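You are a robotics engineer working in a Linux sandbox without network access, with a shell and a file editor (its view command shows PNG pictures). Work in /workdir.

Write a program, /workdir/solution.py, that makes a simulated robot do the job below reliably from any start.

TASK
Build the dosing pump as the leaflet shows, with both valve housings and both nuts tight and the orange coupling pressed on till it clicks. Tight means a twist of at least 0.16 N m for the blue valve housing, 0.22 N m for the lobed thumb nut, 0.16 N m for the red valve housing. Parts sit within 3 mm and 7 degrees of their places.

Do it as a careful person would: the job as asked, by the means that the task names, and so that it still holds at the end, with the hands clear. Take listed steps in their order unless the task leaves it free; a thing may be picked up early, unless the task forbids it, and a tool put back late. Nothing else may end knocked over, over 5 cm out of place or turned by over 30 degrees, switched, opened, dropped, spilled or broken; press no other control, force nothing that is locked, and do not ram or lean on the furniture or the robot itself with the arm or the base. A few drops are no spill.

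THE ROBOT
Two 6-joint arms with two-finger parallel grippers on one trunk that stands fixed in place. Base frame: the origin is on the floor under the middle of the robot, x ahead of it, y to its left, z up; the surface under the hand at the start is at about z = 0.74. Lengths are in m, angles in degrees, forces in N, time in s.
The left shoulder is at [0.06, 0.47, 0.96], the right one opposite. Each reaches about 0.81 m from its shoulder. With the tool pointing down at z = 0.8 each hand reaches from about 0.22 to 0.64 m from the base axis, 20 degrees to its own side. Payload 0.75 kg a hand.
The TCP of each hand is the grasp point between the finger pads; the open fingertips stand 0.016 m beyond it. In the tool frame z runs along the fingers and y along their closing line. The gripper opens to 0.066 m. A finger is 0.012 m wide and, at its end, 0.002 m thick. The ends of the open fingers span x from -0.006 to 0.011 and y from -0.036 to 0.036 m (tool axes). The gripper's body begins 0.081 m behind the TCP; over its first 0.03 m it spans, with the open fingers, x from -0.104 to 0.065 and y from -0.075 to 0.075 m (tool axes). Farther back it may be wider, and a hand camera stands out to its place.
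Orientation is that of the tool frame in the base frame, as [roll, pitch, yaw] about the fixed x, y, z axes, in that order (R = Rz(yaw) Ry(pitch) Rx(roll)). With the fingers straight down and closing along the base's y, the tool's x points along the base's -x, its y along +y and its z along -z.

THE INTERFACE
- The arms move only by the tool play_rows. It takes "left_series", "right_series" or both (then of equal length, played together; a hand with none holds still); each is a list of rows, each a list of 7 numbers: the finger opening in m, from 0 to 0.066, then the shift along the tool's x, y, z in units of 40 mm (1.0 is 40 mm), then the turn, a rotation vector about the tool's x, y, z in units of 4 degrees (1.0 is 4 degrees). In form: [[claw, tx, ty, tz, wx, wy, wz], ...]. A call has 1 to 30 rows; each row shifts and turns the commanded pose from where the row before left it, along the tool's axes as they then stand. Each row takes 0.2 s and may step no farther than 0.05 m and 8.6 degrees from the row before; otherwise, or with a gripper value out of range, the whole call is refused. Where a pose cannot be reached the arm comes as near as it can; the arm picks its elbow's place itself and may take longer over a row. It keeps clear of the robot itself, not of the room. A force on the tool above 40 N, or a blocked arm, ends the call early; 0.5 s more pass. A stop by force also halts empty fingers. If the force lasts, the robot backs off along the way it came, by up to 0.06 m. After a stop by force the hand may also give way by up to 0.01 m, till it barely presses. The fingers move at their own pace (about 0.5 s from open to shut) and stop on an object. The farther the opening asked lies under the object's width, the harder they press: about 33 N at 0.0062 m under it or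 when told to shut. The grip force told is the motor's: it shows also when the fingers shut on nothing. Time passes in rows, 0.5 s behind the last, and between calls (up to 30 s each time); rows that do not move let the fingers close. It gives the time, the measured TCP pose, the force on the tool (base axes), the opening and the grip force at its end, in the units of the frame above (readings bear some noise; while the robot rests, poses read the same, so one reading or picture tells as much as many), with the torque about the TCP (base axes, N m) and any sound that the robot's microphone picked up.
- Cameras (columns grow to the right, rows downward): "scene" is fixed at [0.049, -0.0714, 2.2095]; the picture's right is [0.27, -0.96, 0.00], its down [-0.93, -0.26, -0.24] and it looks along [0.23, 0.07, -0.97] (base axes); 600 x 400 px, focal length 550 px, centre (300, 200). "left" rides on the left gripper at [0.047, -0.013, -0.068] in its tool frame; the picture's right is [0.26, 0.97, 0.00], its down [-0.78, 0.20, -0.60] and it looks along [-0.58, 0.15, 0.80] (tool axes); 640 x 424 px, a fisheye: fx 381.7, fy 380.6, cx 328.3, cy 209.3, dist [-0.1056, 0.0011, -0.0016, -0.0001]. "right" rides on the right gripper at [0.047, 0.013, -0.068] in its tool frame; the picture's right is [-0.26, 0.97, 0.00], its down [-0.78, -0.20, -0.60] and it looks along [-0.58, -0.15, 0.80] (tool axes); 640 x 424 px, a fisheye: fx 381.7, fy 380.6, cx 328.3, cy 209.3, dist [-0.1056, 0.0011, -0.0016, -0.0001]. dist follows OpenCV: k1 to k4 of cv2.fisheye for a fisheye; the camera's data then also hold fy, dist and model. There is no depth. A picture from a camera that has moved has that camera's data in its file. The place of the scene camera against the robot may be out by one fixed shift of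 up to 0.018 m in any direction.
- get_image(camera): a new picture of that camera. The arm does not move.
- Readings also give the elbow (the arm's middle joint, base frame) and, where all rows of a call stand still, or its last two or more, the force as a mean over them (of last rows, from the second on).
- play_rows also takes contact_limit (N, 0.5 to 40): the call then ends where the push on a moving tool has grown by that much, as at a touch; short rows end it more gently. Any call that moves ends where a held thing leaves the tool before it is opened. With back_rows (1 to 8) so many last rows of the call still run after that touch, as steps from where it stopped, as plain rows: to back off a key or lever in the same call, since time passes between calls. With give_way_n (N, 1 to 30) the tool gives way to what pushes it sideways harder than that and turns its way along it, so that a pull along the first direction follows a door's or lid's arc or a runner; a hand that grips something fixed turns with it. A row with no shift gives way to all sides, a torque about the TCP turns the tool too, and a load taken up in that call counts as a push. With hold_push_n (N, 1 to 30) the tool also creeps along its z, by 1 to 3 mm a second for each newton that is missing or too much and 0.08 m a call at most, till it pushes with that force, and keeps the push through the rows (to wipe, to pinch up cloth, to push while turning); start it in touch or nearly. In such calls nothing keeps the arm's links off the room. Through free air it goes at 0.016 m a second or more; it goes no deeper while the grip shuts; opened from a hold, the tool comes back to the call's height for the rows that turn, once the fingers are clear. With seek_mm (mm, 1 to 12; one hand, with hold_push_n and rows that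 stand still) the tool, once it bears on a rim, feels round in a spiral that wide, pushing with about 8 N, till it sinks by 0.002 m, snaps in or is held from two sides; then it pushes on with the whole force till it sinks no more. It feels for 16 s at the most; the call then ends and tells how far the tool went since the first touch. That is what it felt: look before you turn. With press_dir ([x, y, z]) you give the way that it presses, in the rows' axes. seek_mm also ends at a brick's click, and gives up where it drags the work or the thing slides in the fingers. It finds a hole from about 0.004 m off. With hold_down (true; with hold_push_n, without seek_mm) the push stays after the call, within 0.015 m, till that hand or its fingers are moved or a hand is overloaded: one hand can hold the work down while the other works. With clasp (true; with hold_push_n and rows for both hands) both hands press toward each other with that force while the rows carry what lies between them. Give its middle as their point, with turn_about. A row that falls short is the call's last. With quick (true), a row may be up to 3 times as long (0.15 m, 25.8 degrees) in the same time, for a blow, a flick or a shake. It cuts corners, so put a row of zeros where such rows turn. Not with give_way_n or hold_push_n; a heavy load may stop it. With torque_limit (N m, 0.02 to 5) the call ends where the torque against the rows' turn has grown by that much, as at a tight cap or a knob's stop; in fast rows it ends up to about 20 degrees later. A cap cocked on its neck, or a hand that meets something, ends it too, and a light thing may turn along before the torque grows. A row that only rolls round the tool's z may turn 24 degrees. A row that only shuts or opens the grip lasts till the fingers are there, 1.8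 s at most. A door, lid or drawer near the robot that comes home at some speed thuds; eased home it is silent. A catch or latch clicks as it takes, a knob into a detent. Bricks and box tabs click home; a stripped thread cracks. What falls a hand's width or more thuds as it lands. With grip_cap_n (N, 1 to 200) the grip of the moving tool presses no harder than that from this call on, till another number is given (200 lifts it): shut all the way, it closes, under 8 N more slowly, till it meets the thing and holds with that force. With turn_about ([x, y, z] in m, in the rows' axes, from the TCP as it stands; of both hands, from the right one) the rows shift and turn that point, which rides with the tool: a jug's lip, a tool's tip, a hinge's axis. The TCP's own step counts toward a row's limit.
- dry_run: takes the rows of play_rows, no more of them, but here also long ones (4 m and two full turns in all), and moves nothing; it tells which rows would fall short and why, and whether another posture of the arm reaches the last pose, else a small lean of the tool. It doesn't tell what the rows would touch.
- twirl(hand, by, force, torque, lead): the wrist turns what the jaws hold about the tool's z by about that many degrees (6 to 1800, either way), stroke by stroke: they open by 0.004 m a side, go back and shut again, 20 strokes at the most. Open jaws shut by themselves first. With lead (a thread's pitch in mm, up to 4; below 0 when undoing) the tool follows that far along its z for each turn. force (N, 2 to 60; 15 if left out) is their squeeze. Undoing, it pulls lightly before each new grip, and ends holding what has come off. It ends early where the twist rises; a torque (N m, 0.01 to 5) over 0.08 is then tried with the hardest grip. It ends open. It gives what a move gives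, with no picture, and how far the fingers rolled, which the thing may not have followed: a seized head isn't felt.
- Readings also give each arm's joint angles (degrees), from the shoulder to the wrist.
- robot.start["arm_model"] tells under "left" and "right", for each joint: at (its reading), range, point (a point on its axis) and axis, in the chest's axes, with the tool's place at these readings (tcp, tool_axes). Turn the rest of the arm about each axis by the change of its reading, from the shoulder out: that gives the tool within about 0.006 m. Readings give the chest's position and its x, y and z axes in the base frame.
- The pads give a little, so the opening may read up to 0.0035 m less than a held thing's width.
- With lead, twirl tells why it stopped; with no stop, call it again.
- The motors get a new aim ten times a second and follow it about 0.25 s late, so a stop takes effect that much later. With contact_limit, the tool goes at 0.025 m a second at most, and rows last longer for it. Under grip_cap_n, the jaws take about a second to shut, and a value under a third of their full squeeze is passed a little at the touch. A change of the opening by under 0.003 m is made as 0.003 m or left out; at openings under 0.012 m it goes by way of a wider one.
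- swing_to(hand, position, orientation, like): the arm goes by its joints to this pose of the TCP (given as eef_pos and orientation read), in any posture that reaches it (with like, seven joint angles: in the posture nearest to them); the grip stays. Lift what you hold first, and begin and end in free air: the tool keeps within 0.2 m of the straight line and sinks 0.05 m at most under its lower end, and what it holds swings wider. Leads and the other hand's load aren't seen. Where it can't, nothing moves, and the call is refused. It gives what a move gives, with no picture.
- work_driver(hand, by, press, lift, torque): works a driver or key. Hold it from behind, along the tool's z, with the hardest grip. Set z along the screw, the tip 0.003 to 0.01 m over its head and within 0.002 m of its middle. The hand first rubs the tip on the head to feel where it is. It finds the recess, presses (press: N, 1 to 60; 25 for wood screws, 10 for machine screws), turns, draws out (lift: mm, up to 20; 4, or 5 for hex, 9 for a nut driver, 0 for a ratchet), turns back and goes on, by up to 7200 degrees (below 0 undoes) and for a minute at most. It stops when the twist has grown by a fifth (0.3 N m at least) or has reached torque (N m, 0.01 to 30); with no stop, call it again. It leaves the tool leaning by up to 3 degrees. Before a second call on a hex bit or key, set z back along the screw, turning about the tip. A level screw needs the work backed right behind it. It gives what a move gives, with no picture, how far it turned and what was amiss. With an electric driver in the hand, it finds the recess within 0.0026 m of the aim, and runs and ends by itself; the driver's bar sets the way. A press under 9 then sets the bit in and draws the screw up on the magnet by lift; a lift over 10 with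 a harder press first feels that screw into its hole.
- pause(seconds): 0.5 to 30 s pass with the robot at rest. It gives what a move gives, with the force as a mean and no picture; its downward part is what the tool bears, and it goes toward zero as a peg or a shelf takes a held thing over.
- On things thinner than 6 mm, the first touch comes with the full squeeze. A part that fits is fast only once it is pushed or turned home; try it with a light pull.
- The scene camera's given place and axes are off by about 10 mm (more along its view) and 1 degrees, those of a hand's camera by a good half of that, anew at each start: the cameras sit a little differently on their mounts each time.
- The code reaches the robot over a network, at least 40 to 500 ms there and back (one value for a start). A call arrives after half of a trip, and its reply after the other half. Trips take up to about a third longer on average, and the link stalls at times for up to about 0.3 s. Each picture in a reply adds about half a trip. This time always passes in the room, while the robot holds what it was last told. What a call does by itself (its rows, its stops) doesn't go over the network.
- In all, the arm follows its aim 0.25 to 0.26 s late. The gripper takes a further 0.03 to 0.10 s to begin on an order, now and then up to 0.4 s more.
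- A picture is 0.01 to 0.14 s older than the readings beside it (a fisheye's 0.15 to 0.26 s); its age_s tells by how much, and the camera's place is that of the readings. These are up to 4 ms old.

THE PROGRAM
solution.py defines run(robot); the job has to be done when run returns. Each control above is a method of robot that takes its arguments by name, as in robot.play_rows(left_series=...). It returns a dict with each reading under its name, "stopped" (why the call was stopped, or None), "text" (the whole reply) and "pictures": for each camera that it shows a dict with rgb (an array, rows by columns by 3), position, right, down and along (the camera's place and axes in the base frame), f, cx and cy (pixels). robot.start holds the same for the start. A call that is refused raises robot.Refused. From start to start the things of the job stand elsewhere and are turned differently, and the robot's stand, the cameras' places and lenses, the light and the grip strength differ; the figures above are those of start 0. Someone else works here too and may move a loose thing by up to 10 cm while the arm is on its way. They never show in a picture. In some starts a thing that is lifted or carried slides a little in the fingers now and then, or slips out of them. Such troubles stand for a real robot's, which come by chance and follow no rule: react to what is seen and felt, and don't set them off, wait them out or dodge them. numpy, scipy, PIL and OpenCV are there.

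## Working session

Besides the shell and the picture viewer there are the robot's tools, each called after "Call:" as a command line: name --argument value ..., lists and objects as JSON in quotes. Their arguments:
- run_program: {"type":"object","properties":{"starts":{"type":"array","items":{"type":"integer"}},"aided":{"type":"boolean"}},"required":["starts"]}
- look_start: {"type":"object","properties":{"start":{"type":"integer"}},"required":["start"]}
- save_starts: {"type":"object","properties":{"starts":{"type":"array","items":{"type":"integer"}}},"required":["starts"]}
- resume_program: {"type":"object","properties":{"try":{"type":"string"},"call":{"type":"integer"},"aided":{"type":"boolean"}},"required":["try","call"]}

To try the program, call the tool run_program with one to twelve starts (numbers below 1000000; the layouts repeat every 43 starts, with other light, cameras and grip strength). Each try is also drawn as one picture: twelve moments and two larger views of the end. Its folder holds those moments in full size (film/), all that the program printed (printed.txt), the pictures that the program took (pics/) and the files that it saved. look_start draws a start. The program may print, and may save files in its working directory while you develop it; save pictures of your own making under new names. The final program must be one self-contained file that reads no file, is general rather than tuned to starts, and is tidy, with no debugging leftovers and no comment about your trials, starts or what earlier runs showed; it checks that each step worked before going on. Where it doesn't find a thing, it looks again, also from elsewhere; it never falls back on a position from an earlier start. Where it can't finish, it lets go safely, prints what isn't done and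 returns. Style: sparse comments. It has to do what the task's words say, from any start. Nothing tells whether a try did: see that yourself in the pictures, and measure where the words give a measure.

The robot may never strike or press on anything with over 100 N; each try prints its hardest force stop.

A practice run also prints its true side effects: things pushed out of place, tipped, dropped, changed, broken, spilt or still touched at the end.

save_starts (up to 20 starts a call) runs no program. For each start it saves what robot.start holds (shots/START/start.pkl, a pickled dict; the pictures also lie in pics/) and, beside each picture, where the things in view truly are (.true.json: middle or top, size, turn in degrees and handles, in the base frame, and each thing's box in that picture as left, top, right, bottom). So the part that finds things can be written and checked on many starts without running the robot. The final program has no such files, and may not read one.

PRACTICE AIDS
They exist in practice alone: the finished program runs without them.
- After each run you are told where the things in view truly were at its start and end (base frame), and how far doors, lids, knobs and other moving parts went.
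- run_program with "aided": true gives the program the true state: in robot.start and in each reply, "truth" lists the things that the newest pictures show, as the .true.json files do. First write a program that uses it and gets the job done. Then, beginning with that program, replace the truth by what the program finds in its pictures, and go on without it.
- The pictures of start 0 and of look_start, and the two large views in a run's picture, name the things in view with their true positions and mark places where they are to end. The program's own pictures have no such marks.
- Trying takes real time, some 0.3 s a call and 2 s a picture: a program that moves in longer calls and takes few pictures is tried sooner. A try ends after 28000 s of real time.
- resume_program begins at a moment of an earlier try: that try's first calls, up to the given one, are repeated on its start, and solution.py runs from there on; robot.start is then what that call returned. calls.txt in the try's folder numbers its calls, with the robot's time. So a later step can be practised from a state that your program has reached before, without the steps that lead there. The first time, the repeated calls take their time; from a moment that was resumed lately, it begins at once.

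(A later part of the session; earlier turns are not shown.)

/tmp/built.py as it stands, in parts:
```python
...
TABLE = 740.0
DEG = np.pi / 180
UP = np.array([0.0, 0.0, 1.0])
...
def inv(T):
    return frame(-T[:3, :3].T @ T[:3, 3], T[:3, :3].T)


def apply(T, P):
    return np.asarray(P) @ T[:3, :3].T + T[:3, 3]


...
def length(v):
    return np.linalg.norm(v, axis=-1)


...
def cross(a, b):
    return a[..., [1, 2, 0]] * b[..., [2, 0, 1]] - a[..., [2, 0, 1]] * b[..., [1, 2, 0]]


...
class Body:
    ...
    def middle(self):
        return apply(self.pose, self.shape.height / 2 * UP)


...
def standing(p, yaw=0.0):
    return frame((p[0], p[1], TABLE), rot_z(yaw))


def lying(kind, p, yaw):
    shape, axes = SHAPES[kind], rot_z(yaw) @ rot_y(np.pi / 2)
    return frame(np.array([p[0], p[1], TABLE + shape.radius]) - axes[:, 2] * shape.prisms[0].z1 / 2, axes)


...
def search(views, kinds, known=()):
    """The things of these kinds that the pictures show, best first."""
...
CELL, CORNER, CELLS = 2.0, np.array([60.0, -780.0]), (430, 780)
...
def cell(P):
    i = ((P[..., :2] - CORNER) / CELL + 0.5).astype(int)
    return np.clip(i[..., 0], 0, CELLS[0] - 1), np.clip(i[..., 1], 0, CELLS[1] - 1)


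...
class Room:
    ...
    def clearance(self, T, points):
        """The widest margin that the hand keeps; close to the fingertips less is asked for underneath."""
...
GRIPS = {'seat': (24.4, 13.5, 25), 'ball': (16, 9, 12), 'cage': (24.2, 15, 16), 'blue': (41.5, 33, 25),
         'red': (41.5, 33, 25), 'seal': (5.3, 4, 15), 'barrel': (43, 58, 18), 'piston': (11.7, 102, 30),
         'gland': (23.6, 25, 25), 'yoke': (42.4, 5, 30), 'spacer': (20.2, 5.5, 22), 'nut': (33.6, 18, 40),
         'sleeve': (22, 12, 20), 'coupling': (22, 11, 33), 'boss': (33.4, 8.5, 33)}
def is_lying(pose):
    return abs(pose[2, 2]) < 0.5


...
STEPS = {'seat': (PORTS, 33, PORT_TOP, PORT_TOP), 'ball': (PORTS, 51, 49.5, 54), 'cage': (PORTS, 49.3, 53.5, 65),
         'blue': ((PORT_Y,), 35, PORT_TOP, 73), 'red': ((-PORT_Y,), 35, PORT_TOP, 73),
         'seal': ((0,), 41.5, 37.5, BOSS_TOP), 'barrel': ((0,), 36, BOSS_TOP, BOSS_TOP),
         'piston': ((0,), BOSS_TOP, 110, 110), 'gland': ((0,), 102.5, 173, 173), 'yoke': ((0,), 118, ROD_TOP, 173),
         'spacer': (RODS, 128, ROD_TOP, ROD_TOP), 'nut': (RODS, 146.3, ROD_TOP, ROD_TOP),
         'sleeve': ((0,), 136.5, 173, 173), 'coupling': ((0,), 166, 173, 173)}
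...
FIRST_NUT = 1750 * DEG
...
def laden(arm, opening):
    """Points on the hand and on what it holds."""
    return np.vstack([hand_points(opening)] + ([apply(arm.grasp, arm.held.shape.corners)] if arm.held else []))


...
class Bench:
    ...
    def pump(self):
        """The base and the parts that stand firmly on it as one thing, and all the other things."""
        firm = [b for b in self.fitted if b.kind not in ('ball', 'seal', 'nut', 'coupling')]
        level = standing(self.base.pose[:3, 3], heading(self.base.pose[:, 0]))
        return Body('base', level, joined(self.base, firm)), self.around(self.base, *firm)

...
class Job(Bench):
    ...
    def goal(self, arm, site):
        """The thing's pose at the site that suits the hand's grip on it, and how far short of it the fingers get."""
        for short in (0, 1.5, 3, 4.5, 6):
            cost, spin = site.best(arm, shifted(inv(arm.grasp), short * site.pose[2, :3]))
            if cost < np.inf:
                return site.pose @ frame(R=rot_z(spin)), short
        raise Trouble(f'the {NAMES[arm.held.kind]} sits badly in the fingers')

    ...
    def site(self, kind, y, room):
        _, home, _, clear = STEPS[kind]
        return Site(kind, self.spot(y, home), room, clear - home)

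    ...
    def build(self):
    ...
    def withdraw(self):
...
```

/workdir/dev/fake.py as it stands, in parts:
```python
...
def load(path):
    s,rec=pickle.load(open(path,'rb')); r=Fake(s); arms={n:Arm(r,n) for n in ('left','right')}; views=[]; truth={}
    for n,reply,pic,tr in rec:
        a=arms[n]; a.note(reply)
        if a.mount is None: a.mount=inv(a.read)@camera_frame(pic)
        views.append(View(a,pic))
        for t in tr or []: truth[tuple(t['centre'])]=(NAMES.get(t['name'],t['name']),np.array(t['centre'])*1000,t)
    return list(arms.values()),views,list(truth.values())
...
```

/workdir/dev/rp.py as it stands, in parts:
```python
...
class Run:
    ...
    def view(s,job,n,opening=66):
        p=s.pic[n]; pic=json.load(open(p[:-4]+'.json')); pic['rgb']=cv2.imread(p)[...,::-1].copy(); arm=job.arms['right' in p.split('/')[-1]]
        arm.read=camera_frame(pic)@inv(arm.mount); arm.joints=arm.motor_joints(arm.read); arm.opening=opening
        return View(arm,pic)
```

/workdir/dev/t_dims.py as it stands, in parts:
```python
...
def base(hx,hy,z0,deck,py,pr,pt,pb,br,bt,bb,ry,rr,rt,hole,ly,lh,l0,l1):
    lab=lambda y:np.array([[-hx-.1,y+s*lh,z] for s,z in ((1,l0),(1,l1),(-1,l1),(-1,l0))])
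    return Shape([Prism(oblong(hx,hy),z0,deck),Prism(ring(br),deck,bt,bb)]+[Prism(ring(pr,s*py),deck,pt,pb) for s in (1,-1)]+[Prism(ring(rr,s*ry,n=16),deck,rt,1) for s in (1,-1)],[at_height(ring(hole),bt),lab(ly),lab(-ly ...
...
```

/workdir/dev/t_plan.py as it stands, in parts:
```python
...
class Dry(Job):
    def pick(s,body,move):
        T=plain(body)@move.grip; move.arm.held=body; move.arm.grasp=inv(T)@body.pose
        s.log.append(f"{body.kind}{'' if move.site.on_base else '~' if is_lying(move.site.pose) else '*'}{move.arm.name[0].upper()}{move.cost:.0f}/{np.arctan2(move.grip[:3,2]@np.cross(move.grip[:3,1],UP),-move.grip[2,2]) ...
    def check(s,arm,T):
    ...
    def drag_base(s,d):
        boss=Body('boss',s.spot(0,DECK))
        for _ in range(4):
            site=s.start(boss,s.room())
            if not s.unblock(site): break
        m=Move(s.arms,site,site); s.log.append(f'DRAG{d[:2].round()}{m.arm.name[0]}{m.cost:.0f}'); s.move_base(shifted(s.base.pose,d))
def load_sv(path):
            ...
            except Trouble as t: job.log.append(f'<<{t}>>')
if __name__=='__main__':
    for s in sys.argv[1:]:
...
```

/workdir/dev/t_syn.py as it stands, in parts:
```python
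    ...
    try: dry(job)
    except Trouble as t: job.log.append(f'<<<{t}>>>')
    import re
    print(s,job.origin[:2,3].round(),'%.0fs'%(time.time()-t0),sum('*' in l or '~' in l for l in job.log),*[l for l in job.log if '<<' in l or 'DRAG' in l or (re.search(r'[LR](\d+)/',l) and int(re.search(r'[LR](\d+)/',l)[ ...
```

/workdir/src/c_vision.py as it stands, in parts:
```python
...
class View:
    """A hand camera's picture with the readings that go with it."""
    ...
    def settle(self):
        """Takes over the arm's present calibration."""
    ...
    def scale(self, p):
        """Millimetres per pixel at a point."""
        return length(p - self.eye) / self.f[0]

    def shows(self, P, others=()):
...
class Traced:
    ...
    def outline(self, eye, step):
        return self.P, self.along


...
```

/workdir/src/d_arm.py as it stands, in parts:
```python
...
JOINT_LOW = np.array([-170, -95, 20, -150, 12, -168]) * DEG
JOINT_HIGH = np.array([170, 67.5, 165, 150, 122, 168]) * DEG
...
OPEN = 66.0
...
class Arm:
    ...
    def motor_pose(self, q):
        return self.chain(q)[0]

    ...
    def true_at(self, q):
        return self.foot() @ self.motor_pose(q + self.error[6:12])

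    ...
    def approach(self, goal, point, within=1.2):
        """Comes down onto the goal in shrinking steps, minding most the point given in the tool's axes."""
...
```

```bash
cd /workdir/dev; cat > kin.py <<'EOF'
# runs the whole job on an ideal robot, without vision
from rp import *
import re
BLANK={}
class KArm(Arm):
    def band(s,q): return np.zeros(6)
    def allows(s,p): return True
    def put(s,q):
        s.joints=np.clip(q,JOINT_LOW-4*DEG,JOINT_HIGH+4*DEG); s.read=s.motor_pose(s.joints); s.lag=np.zeros(6); s.force=np.zeros(3); s.moment=np.zeros(3)
        if s.asked>0: s.opening=s.asked
    def command(s,aims,speed=40,rest=0,**o):
        job=s.job
        if len(aims)>1 and not o and s.job.travelling:
            room=job.room(s.held); pts=laden(s,s.opening); path=[s.joints]+list(aims); c=[]
            for a,b in zip(path,path[1:]):
                for q in np.linspace(a,b,int(abs(b-a).max()/(2*DEG))+2): c.append(room.clearance(s.true_at(q),pts))
            inner=np.array(c); free=np.flatnonzero(inner>=5)
            if len(free) and inner[free[0]:free[-1]+1].min()<3: job.log.append('<<graze>>')
        s.put(aims[-1]); return True
    def press(s,*a,**k): pass
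    def grip(s,opening,rows=1,**o):
        s.asked=float(np.clip(opening,0,OPEN)); s.opening=s.asked if s.asked>0 else s.job.width
    def bear(s,f,p): s.reply={**s.reply,'text':'snap'}; return True
    def look(s):
        v=BLANK[s.name]; v.arm=s; v.read,v.joints=s.read,s.joints
        if v.opening!=s.opening: v.opening=s.opening; v.settle()
        v=copy(v); v.locate()
        if s.held: s.held.pose=v.tool@s.grasp
        return v
class P1:
    score=own=1; gone=False
    def __init__(s,*a): pass
sol.Patch=P1; sol.Traced=lambda *a:None; sol.where=lambda *a:''; sol.stage=lambda *a:None
class KJob(Job):
    travelling=False; width=30
    def travel(s,arm,T):
        s.travelling=True
        try: super().travel(arm,T)
        except Trouble as t: s.log.append(f'<{t}>'); raise
        finally: s.travelling=False
    def confirm(s,*a): return 1
    def check_hold(s,arm): return arm.look()
    def locate(s,view):
        b,o=s.pump(); P=apply(b.pose,b.shape.outline(apply(inv(b.pose),view.eye),3*view.scale(b.middle))[0]); n=int(view.shows(P,o).sum()*0.8)
        if n<110: s.log.append(f'n{n}')
        return n*(n>40)
    def gauge(s,*a): return 0,1
    def pick(s,body,move):
        s.width=GRIPS[body.kind][0]
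        s.log.append(f"{body.kind}{'' if move.site.on_base else '~' if is_lying(move.site.pose) else '*'}{move.arm.name[0].upper()}{move.cost:.0f}/{np.arctan2(move.grip[:3,2]@np.cross(move.grip[:3,1],UP),-move.grip[2,2])/DEG:.0f}")
        super().pick(body,move)
    def drag_base(s,d): s.width=33; s.log.append(f'DRAG{d[:2].round()}'); super().drag_base(d)
    def lower(s,arm,goal,depth): arm.approach(goal@inv(arm.grasp),arm.grasp[:3,3]); return True
    def screw(s,body,*a,**k): s.width=GRIPS[body.kind][0]; s.log.append('('); super().screw(body,*a,**k); s.log.append(')')
    def stroke(s,arm,body,angle,near):
        super().stroke(arm,body,angle,False); s.log.append('%.0f'%(angle/DEG)); s.count=getattr(s,'count',0)+1
        if s.log[-2]!='(' and s.log[-2].isdigit(): body.turned=max(body.turned,FIRST_NUT); return 1
        return 0
def load_k(path):
    d=pickle.load(open(path,'rb')); job=KJob.__new__(KJob); job.__dict__.update(d['job']); job.missed=[]; job.log=[]; job.taken=[]
    job.loose=[Body(*b[:2]) for b in d['loose']]; job.fitted=[]; job.base=Body(*d['base'][:2]); job.arms=[]; job.origin=job.base.pose; job.strays=[]
    for st in d['arms']:
        a=KArm.__new__(KArm); a.__dict__.update(st); a.job=job; job.arms.append(a)
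        if a.name not in BLANK:
            p=f'/workdir/start0/pics/000_{a.name}'; pic=json.load(open(p+'.json')); pic['rgb']=cv2.imread(p+'.png')[...,::-1].copy(); v=BLANK[a.name]=View(a,pic); v.colour['mat'][:]=True; v.opening=-1
    job.todo={k:list(v[0]) for k,v in STEPS.items()}
    return job
def play(job,name,full=False):
    t0=time.time(); sol.note=lambda *a:job.log.append(f'<<{a[1]}>>') if a[0]=='TROUBLE' else None
    try: job.build()
    except Trouble as t: job.log.append(f'<<<{t}>>>')
    job.withdraw(); L=job.log
    odd=lambda l:'<' in l or 'DRAG' in l or l[0]=='n' and l[1].isdigit() or (re.search(r'[LR](\d+)/',l) and int(re.search(r'[LR](\d+)/',l)[1])>24) or (l.isdigit() and int(l)<45)
    last=lambda i:[l for l in L[:i] if '/' in l][-1:] 
    print(name,job.origin[:2,3].round(),'%.0fs'%(time.time()-t0),sum('*' in l or '~' in l for l in L),*(L if full else [''.join(last(i))*(l[0] in '<n' or l.isdigit())+':'+l for i,l in enumerate(L) if odd(l)][:14]),flush=True)
def scatter(seed):
    rng=np.random.default_rng(seed); job=load_k(f'sv{rng.integers(20)}.pkl'); old=job.loose; job.loose=[]
    b=job.base.middle; ok=cv2.distanceTransform(np.uint8(job.room().maps[0]==TABLE),cv2.DIST_L2,5)*CELL
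    for o in sorted(old,key=lambda o:-o.shape.radius):
        while True:
            p=np.array([max(b[0]+rng.uniform(-190,225),207),b[1]*0.5+rng.uniform(-440,440)])
            r=o.shape.radius if o.kind!='red' else 40; far=min(length(p-[60,470]),length(p-[60,-470]))
            if far>730 or ok[cell(p)]<r+16: continue
            if any(length(q.middle[:2]-p)<r+(q.shape.radius if q.kind!='red' else 40)+20 for q in job.loose): continue
            if o.kind in('yoke','piston','barrel','gland','nut') and far>700 or o.kind=='yoke' and length(p-[60,-470])>560: continue
            break
        job.loose.append(Body(o.kind,lying('red',p,rng.uniform(0,6.28)) if o.kind=='red' else standing(p,rng.uniform(-1.5,1.5) if o.kind=='yoke' else 0)))
    return job
if __name__=='__main__':
    for s in sys.argv[1:]:
        if s[0]=='s': play(scatter(int(s[1:].rstrip('f'))),s,s[-1]=='f')
        else: play(load_k(f'sv{s.rstrip("f")}.pkl'),s,s[-1]=='f')
EOF
(timeout 500 python3 kin.py 13f 50 16 17 > /tmp/k1.txt 2>&1 & timeout 500 python3 kin.py 51 52 15 19 > /tmp/k2.txt 2>&1; wait); cat /tmp/k1.txt /tmp/k2.txt
```

```text
13f [428.  -6.] 74s 3 seatR4/22 seatL5/22 ballL4/14 ball*L10/0 ballR4/14 cageL6/0 cageR6/0 blueL7/22 140 ( 100 100 ) red~L24/94 red*L17/58 redR7/14 115 ( 100 100 ) sealL11/47 barrelL5/14 pistonR4/14 glandR6/14 yokeR7/14 n0 spacerR6/7 spacerL7/22 nutR4/0 195 ( 240 240 ) nutR9/22 85 ( 240 n84 240 n84 240 n84 240 n82 240 n80 240 n76 240 n76 240 n76 240 n76 240 n76 240 n76 240 n76 240 n76 80 <<the nut does not get tight>> ( 240 n77 240 n77 240 n77 240 n77 240 n77 240 n77 240 n77 240 n77 240 n77 240 n77 240 n77 240 n77 240 n77 80 <<the nut does not get tight>> ( 240 n77 240 n77 240 n77 240 n77 240 n77 240 n77 240 n77 240 n77 240 n77 240 n77 240 n77 240 n77 240 n77 80 <<the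 nut does not get tight>> ( 240 n77 240 n77 240 n77 240 n77 240 n77 240 n77 240 n77 240 n77 240 n77 240 n77 240 n77 240 n77 240 n77 80 <<the nut does not get tight>> ( 240 n77 240 n77 240 n77 240 n77 240 n77 240 n77 240 n77 240 n77 240 n77 240 n77 240 n77 240 n77 240 n77 80 <<the nut does not get tight>> <<<the nut does not get tight>>>
50 [486.  -4.] 79s 3 :DRAG[-25.  25.] :DRAG[-35.   0.] yokeR9/22:n0 nutL7/36:<a place is out of reach> nutL7/36:<a place is out of reach> nutL7/36:<a place is out of reach> nutL7/36:<a place is out of reach> nutL7/36:<a place is out of reach> nutL7/36:<a place is out of reach> nutL7/36:<a place is out of reach> nutL7/36:<a place is out of reach> nutL7/36:<a place is out of reach> nutL7/36:<a place is out of reach> nutL7/36:<a place is out of reach>
16 [ 433. -146.] 58s 1 yokeR6/0:n0
17 [482.  51.] 64s 4 redR8/14:<a place is out of reach> redR8/14:<a place is out of reach> pistonR7/36:n107 glandL9/36:n56 yokeL7/14:n0 nutR6/29:<a place is out of reach> nutR6/29:n92 nutL3/7:<a place is out of reach> nutL3/7:n88 nutL3/7:n107 nutL3/7:n108 nutL3/7:n108 nutL3/7:n108 nutL3/7:n108
51 [486.  -0.] 80s 4 yokeR7/29:n0 nutR5/22:<a place is out of reach> nutL6/22:<a place is out of reach> nutL6/22:<a place is out of reach> nutL6/22:<a place is out of reach> nutL6/22:<a place is out of reach>
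52 [ 476. -200.] 58s 2 blueL13/43:40 blueL13/43:40 redR16/58:<<a turn is out of reach>> yokeR6/0:n0
15 [437. -48.] 63s 3 yokeR5/7:n0 nutL5/22:<a place is out of reach> nutL5/22:<a place is out of reach> nutL5/22:<a place is out of reach> nutL5/22:n85
19 [386. -53.] 58s 3 yokeR6/0:n0 nutR4/7:<a place is out of reach> nutR4/7:<a place is out of reach> nutR4/7:<a place is out of reach> nutR4/7:<a place is out of reach> nutR4/7:<a place is out of reach> nutR4/7:<a place is out of reach> nutR4/7:<a place is out of reach> nutR4/7:<a place is out of reach> nutR4/7:<a place is out of reach> nutR4/7:<a place is out of reach> nutR4/7:<a place is out of reach> nutR4/7:<a place is out of reach> nutR4/7:<a place is out of reach>
```

```bash
cd /workdir; ls; ls dev src; wc -l src/*.py; cat dev/build.sh; cat dev/wrap.py dev/m.py
```

```text
dev
pics
runs
shots
solution.py
src
src_034
start0
dev:
ba0.py
ba1.py
ba2.py
ba3.py
base.py
build.sh
cases034.pkl
col.py
deadline
e1.py
e2.py
e_tmp.py
ed.py
exp1.py
exp2.py
exp3.py
exp4.py
exp5.py
exp6.py
exp7.py
fake.py
fit0.py
geo.py
jumps.py
kin.py
lg.sh
m.py
m2.py
mkset.py
mont.py
offline.py
plot.py
r_base.py
resurvey.py
rp.py
sol.py
sv0.pkl
sv1.pkl
sv10.pkl
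sv11.pkl
sv12.pkl
sv13.pkl
sv14.pkl
sv15.pkl
sv16.pkl
sv17.pkl
sv18.pkl
sv19.pkl
sv2.pkl
sv3.pkl
sv4.pkl
sv5.pkl
sv50.pkl
sv51.pkl
sv52.pkl
sv53.pkl
sv54.pkl
sv6.pkl
sv7.pkl
sv8.pkl
sv9.pkl
t_base.py
t_cov.py
t_dims.py
t_find.py
t_hold.py
t_look.py
t_plan.py
t_prof.py
t_shape.py
t_side.py
t_syn.py
t_tmp.py
tr.py
v1.py
v2.py
v_base.py
wrap.py
x1.py

src:
a_geometry.py
b_shapes.py
c_vision.py
d_arm.py
e_find.py
f_room.py
g_plan.py
h_job.py
   112 src/a_geometry.py
   149 src/b_shapes.py
   301 src/c_vision.py
   310 src/d_arm.py
   231 src/e_find.py
   140 src/f_room.py
   210 src/g_plan.py
   744 src/h_job.py
  2197 total
#!/bin/bash
# usage: build.sh [extra files...]
cd /workdir; cat src/*.py "$@" > /tmp/built.py && python3 -m py_compile /tmp/built.py && cp /tmp/built.py solution.py && cat src/*.py > dev/sol.py
import pickle,os,json,time
np.set_printoptions(precision=2,suppress=True,linewidth=200)
LOG=open('log.txt','w')
class Proxy:
    def __init__(s,r,n=0): s.r=r; s.n=n; s.start=r.start; s.Refused=r.Refused; s.t=0; s.truth=None
    def __getattr__(s,k):
        f=getattr(s.r,k)
        def g(**kw):
            if time.time()>DEADLINE: raise SystemExit('out of time')
            s.n+=1; out=f(**kw); s.t=out.get('t',s.t); s.truth=out.get('truth',s.truth)
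            if k=='get_image' and s.truth: TR.write(json.dumps([s.n,s.t,s.truth])+'\n'); TR.flush()
            if k!='dry_run':
                odd=[l[:230] for l in out['text'].split('\n') if l and not l.startswith(('left_','right_','t:','chest','truth','left joints','right joints','stops so far')) and k!='get_image']
                if odd: note('    >>',k,{a:b for a,b in kw.items() if 'series' not in a},' | '.join(odd))
            return out
        return g
PX=None
DEADLINE=float(open('/workdir/dev/deadline').read())
TR=open('truth.jsonl','w')
def note(*a): print(f'{PX.n:4d}',*a,file=LOG,flush=True)
def checkpoint(job,name):
    for a in job.arms: a.robot=None; a.reply={k:v for k,v in a.reply.items() if k!='pictures'}
    st=lambda b:(b.kind,b.pose,b.turned,b.tight)
    pickle.dump(dict(n=PX.n,job={k:v for k,v in job.__dict__.items() if k not in('arms','loose','fitted','base','missed','strays','taken')},loose=[st(b) for b in job.loose],fitted=[st(b) for b in job.fitted],base=st(job.base),
        arms=[{**a.__dict__,'traced':None,'held':job.loose.index(a.held) if a.held else None} for a in job.arms]),open(f'ck_{name}.pkl','wb'))
    for a in job.arms: a.robot=PX
    note('CHECKPOINT',name,'t',PX.t,'clock',time.strftime('%H:%M:%S'),'cpu %.0f'%time.process_time())
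def mkbody(s):
    b=Body(*s[:2])
    if len(s)>2: b.turned,b.tight=s[2:]
    return b
def restore(robot,path,n=None):
    global PX
    d=pickle.load(open(path,'rb')); PX=Proxy(robot,n or d['n']); job=Job.__new__(Job); job.__dict__.update(d['job']); job.missed=[]; job.strays=[]; job.taken=[]
    job.loose=[mkbody(b) for b in d['loose']]; job.fitted=[mkbody(b) for b in d['fitted']]; job.base=mkbody(d['base']); job.arms=[]
    for s in d['arms']:
        a=Arm.__new__(Arm); a.__dict__.update(s); a.robot=PX; a.held=None if s['held'] is None else job.loose[s['held']]; job.arms.append(a)
    if 'todo' not in d['job']:
        job.todo={k:[y for y in s[0] if not any(b.kind==k and abs((inv(job.base.pose)@b.pose)[1,3]-y)<10 for b in job.fitted)] for k,s in STEPS.items()}
        for b in job.fitted:
            z=RESTS.get(b.kind,STEPS[b.kind][1]); b.pose=shifted(b.pose,(job.base.pose[2,3]+z-b.pose[2,3])*UP)
    return job
def fresh(robot):
    global PX
    PX=Proxy(robot); note('START clock',time.strftime('%H:%M:%S')); return Job(PX)
def where(job,arm,goal):
    g=gap(goal,arm.pose@arm.grasp); return f'off {g[:3].round(1)} tilt {(g[3:]/DEG).round(1)} F {arm.force} t {PX.t}'
def draw(view,bodies):
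    im=view.rgb.copy()
    for b in bodies:
        if not view.within(view.project(b.middle),-200): continue
        P,_=b.shape.outline(apply(inv(b.pose),view.eye),5*view.scale(b.middle)); P=apply(b.pose,P); P=P[view.shows(P,[x for x in bodies if x is not b])]
        for u in view.project(P): cv2.circle(im,tuple(np.int32(np.round(u))),0,(255,0,255),-1)
    return im
def snap(name,view,bodies): cv2.imwrite(f'o_{PX.n:04d}_{name}.jpg',draw(view,bodies)[::-1,::-1,::-1],[cv2.IMWRITE_JPEG_QUALITY,92])
LONG={'valve seat':'seat','valve ball':'ball','ball cage':'cage','brass spacer':'spacer','barrel seal':'seal','pump barrel':'barrel','pump piston':'piston','rod gland':'gland','pump yoke':'yoke','stroke sleeve':'sleeve','blue valve housing':'blue','red valve housing':'red','lobed thumb nut':'nut','rod coupling':'coupling','pump block':'base'}
def truth(job):
    if PX.truth:
        b=job.base.pose[:3,3]
        note('  TRUTH',*[f"{LONG.get(t['name'],t['name'])} {(np.array(t['centre'][:2])*1000-b[:2]).round()} z{t['foot_top_z'][0]*1000-740:.0f} t{t['tilt']};" for t in PX.truth if abs(t['centre'][0]*1000-b[0])<35 and abs(t['centre'][1]*1000-b[1])<135])
SEEN=[0]
def stage(job,name):
    if PX.n>SEEN[0] and PX.t: truth(job); checkpoint(job,name)
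    SEEN[0]=PX.n
def run(robot):
    main(fresh(robot))
```

```bash
cd /workdir; cat src/a_geometry.py src/b_shapes.py
```

```text
"""Builds the dosing pump. Lengths are in mm and angles in radians, except in the robot's calls."""
import time
from contextlib import suppress
from copy import copy
from functools import cached_property
from itertools import islice, product

import cv2
import numpy as np
from scipy import ndimage
from scipy.optimize import linear_sum_assignment
from scipy.spatial.transform import Rotation

TABLE = 740.0
DEG = np.pi / 180
UP = np.array([0.0, 0.0, 1.0])


class Trouble(Exception):
    """A step that did not work out."""


# ---------------------------------------------------------------- geometry

def frame(p=(0, 0, 0), R=np.eye(3)):
    T = np.eye(4)
    T[:3, :3], T[:3, 3] = R, p
    return T


def inv(T):
    return frame(-T[:3, :3].T @ T[:3, 3], T[:3, :3].T)


def apply(T, P):
    return np.asarray(P) @ T[:3, :3].T + T[:3, 3]


def rot_z(a):
    c, s = np.cos(a), np.sin(a)
    return np.array([[c, -s, 0], [s, c, 0], [0, 0, 1]])


def rot_y(a):
    c, s = np.cos(a), np.sin(a)
    return np.array([[c, 0, s], [0, 1, 0], [-s, 0, c]])


def rot(v):
    return cv2.Rodrigues(np.array(v, float))[0]


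def rotvec(R):
    return Rotation.from_matrix(R).as_rotvec()


def nudged(T, x):
    """T shifted by x[:3] and turned by x[3:] about its own origin, both in the outer axes."""
    return frame(T[:3, 3] + x[:3], rot(x[3:]) @ T[:3, :3])


def shifted(T, d):
    return frame(T[:3, 3] + d, T[:3, :3])


def swung(T, centre, angle):
    """T turned about the upright through centre."""
    return frame(centre, rot_z(angle)) @ frame(-centre) @ T


def gap(A, B):
    """The nudge that takes A to B."""
    return np.r_[B[:3, 3] - A[:3, 3], rotvec(B[:3, :3] @ A[:3, :3].T)]


def front(items):
    return items[0]


def length(v):
    return np.linalg.norm(v, axis=-1)


def unit(v):
    return v / (length(v)[..., None] + 1e-12)


def cross(a, b):
    return a[..., [1, 2, 0]] * b[..., [2, 0, 1]] - a[..., [2, 0, 1]] * b[..., [1, 2, 0]]


def wrap(a):
    return (a + np.pi) % (2 * np.pi) - np.pi


def lean(T):
    return np.arccos(np.clip(T[2, 2], -1, 1))


def heading(v):
    return np.arctan2(v[1], v[0])


def pointing(azimuth, tilt):
    """Tool axes: fingers down, tilted toward the azimuth, closing level, the camera behind."""
    return rot_z(azimuth) @ rot_y(np.pi - tilt)


def spread(shift, turn):
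    return np.r_[np.ones(3) * shift, np.ones(3) * turn * DEG]


# ---------------------------------------------------------------- shapes

def ring(r, y=0.0, lobes=0.0, n=40):
    a = np.arange(n) * 2 * np.pi / n
    r = r + lobes * np.cos(5 * a)
    return np.c_[r * np.cos(a), y + r * np.sin(a)]


def oblong(x, y):
    return np.array([[x, y], [-x, y], [-x, -y], [x, -y]], float)


def at_height(poly, z):
    return np.c_[poly, np.full(len(poly), float(z))]


class Prism:
    def __init__(self, poly, z0, z1, bevel=0.3):
        self.poly, self.z0, self.z1, self.bevel = poly, z0, z1, bevel
        along = unit(np.roll(poly, -1, 0) - poly)
        self.normal = np.c_[along[:, 1], -along[:, 0]]
        self.offset = (self.normal * poly).sum(1)
        self.outward = unit(self.normal + np.roll(self.normal, 1, 0))
        self.corners = np.vstack([at_height(poly, z0), at_height(poly, z1)])

    def edges(self, eye):
        front = self.normal @ eye[:2] > self.offset
        out = []
        for z, bevel, whole in ((self.z0 + 0.3, 0.3, eye[2] < self.z0), (self.z1 - self.bevel, self.bevel, eye[2] > self.z1)):
            p = at_height(self.poly - bevel * self.outward, z)
            out.append(np.stack([p, np.roll(p, -1, 0)], 1)[front | whole])
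        if self.z1 - self.z0 < 4.5:
            return out[1:]
        limb = self.poly[front != np.roll(front, 1)]
        return out + [np.stack([at_height(limb, self.z0 + 1), at_height(limb, self.z1 - 1)], 1)]

    def hides(self, eye, P, margin):
        normal = np.vstack([at_height(self.normal, 0), UP, -UP])
        room = np.r_[self.offset, self.z1, -self.z0] + margin - P @ normal.T
        rate = (eye - P) @ normal.T
        t = room / np.where(abs(rate) < 1e-9, 1e-9, rate)
        return np.where(rate < 0, t, 0).max(1).clip(0) < np.where(rate >= 0, t, 1).min(1).clip(None, 1)


class Shape:
    """Upright prisms, with the rims of holes and other marks as closed lines."""

    def __init__(self, prisms, marks=(), ball=0.0):
        self.prisms, self.marks, self.ball = prisms, list(marks), ball
        self.corners = np.vstack([p.corners for p in prisms])
        self.height = self.corners[:, 2].max()
        self.radius = length(self.corners[:, :2]).max()
        self.area = cv2.contourArea(cv2.convexHull(np.float32(self.corners @ rot_y(0.5)[:2].T)))

    def edges(self, eye):
        if self.ball:
            d = eye - self.ball * UP
            rim = at_height(ring(self.ball), 0) @ (rot_z(heading(d)) @ rot_y(np.arccos(unit(d)[2]))).T
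            rim += self.ball * UP
            return np.stack([rim, np.roll(rim, -1, 0)], 1)
        out = [e for p in self.prisms for e in p.edges(eye)]
        return np.vstack(out + [np.stack([m, np.roll(m, -1, 0)], 1) for m in self.marks])

    def hides(self, eye, P, margin):
        return np.any([p.hides(eye, P, margin) for p in self.prisms], 0)

    def outline(self, eye, step):
        """Points and directions along the edges that show from the eye."""
        P, along = sample(self.edges(eye), step)
        if self.ball:
            return P, along
        seen = ~self.hides(eye, P + 1.5 * unit(eye - P), -0.3)
        return P[seen], along[seen]


def sample(edges, step):
    d = edges[:, 1] - edges[:, 0]
    size = length(d)
    end = np.cumsum(size)
    s = np.arange(step / 2, end[-1], step)
    i = np.searchsorted(end, s)
    return edges[i, 1] - d[i] * ((end[i] - s) / size[i])[:, None], unit(d[i])


def turned(*steps, bore=0.0):
    """A round shape from its steps (radius, bottom, top, bevel)."""
    prisms = [Prism(ring(r), *rest) for r, *rest in steps]
    return Shape(prisms, [at_height(ring(bore), prisms[-1].z1)] if bore else [])


def label(y):
    return np.array([[-30.1, y + s * 18.3, z] for s, z in ((1, 5.3), (1, 24), (-1, 24), (-1, 5.3))])


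PORT_Y, ROD_Y, DECK, PORT_TOP, BOSS_TOP, ROD_TOP = 102.4, 48.1, 27.0, 40.3, 42.0, 149.3

SHAPES = {
    'base': Shape([Prism(oblong(30, 128.3), 3.5, DECK), Prism(ring(16.7), DECK, BOSS_TOP, 1)]
                  + [Prism(ring(15.8, s * PORT_Y), DECK, PORT_TOP, 1) for s in (1, -1)]
                  + [Prism(ring(3.8, s * ROD_Y, n=16), DECK, ROD_TOP, 1) for s in (1, -1)],
                  [at_height(ring(5.5), BOSS_TOP), label(104.8), label(-104.8)]),
    'boss': turned((16.7, 0, BOSS_TOP - DECK)),
    'seat': turned((12.2, 0, 16.2), (8.6, 15.8, 20.4)),
    'ball': Shape([Prism(ring(5), 0, 16), Prism(ring(7.7), 4, 12)], ball=7.9),
    'cage': turned((12.1, 0, 23.3), bore=4.2),
    'blue': turned((20.9, 0, 44.7), (17.6, 47, 50.4)),
    'red': turned((20.9, 0, 44.7), (17.6, 47, 50.4), (5, 50.4, 68)),
    'seal': turned((22.5, 0, 7.5, 0.4), bore=17.2),
    'barrel': turned((21.5, 0, 74.5), bore=17.7),
    'piston': turned((16.7, 0, 19), (5.8, 19, 119.5), (4.2, 119.5, 131)),
    'gland': turned((16.5, 0, 7.7), (21.8, 7.7, 15.7), (11.8, 15.7, 34.2), bore=6.2),
    'yoke': Shape([Prism(oblong(21.2, 64.2), 0, 10)],
                  [at_height(ring(r, y), 10) for r, y in ((12.4, 0), (4.5, ROD_Y), (4.5, -ROD_Y))]),
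    'spacer': turned((10.1, 0, 11.3), bore=4.6),
    'nut': Shape([Prism(ring(8.6), 0, 12.5), Prism(ring(15.3, lobes=1.4), 12.5, 24, 0.5)]),
    'sleeve': turned((11, 0, 22.2), bore=6.4),
    'coupling': turned((11, 0, 12), (6.9, 12, 18.2), (11, 18.2, 26.3, 1)),
}

# A finger in tool axes, with y counted outward from its tip, as two convex pieces.
FINGER = [np.array([[x, y, z] for z, xs, ys in piece for x in xs for y in ys], float) for piece in (
    ((16, (-1, 10), (0, 1.5)), (-42, (-26, 21), (3, 21))),
    ((-42, (-26, 21), (3, 21)), (-50, (-31, 27), (3.5, 23)), (-62, (-33, 27), (4, 25)), (-80, (-26, 20), (5, 25))))]


def on_finger(P, side, opening):
    return (P + [0, opening / 2, 0]) * [1, side, 1]


class Body:
    def __init__(self, kind, pose, shape=None):
        self.kind, self.pose, self.shape = kind, pose, shape or SHAPES[kind]
        self.turned, self.tight, self.tried = 0.0, False, []

    @property
    def middle(self):
        return apply(self.pose, self.shape.height / 2 * UP)


def joined(base, parts):
    """One shape for the base and the parts that stand on it."""
    prisms, marks = list(base.shape.prisms), list(base.shape.marks)
    for part in parts:
        p = apply(inv(base.pose), part.pose[:3, 3])
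        prisms += [Prism(q.poly + p[:2], q.z0 + p[2], q.z1 + p[2], q.bevel) for q in part.shape.prisms]
        marks += [mark + p for mark in part.shape.marks]
    return Shape(prisms, marks)
```

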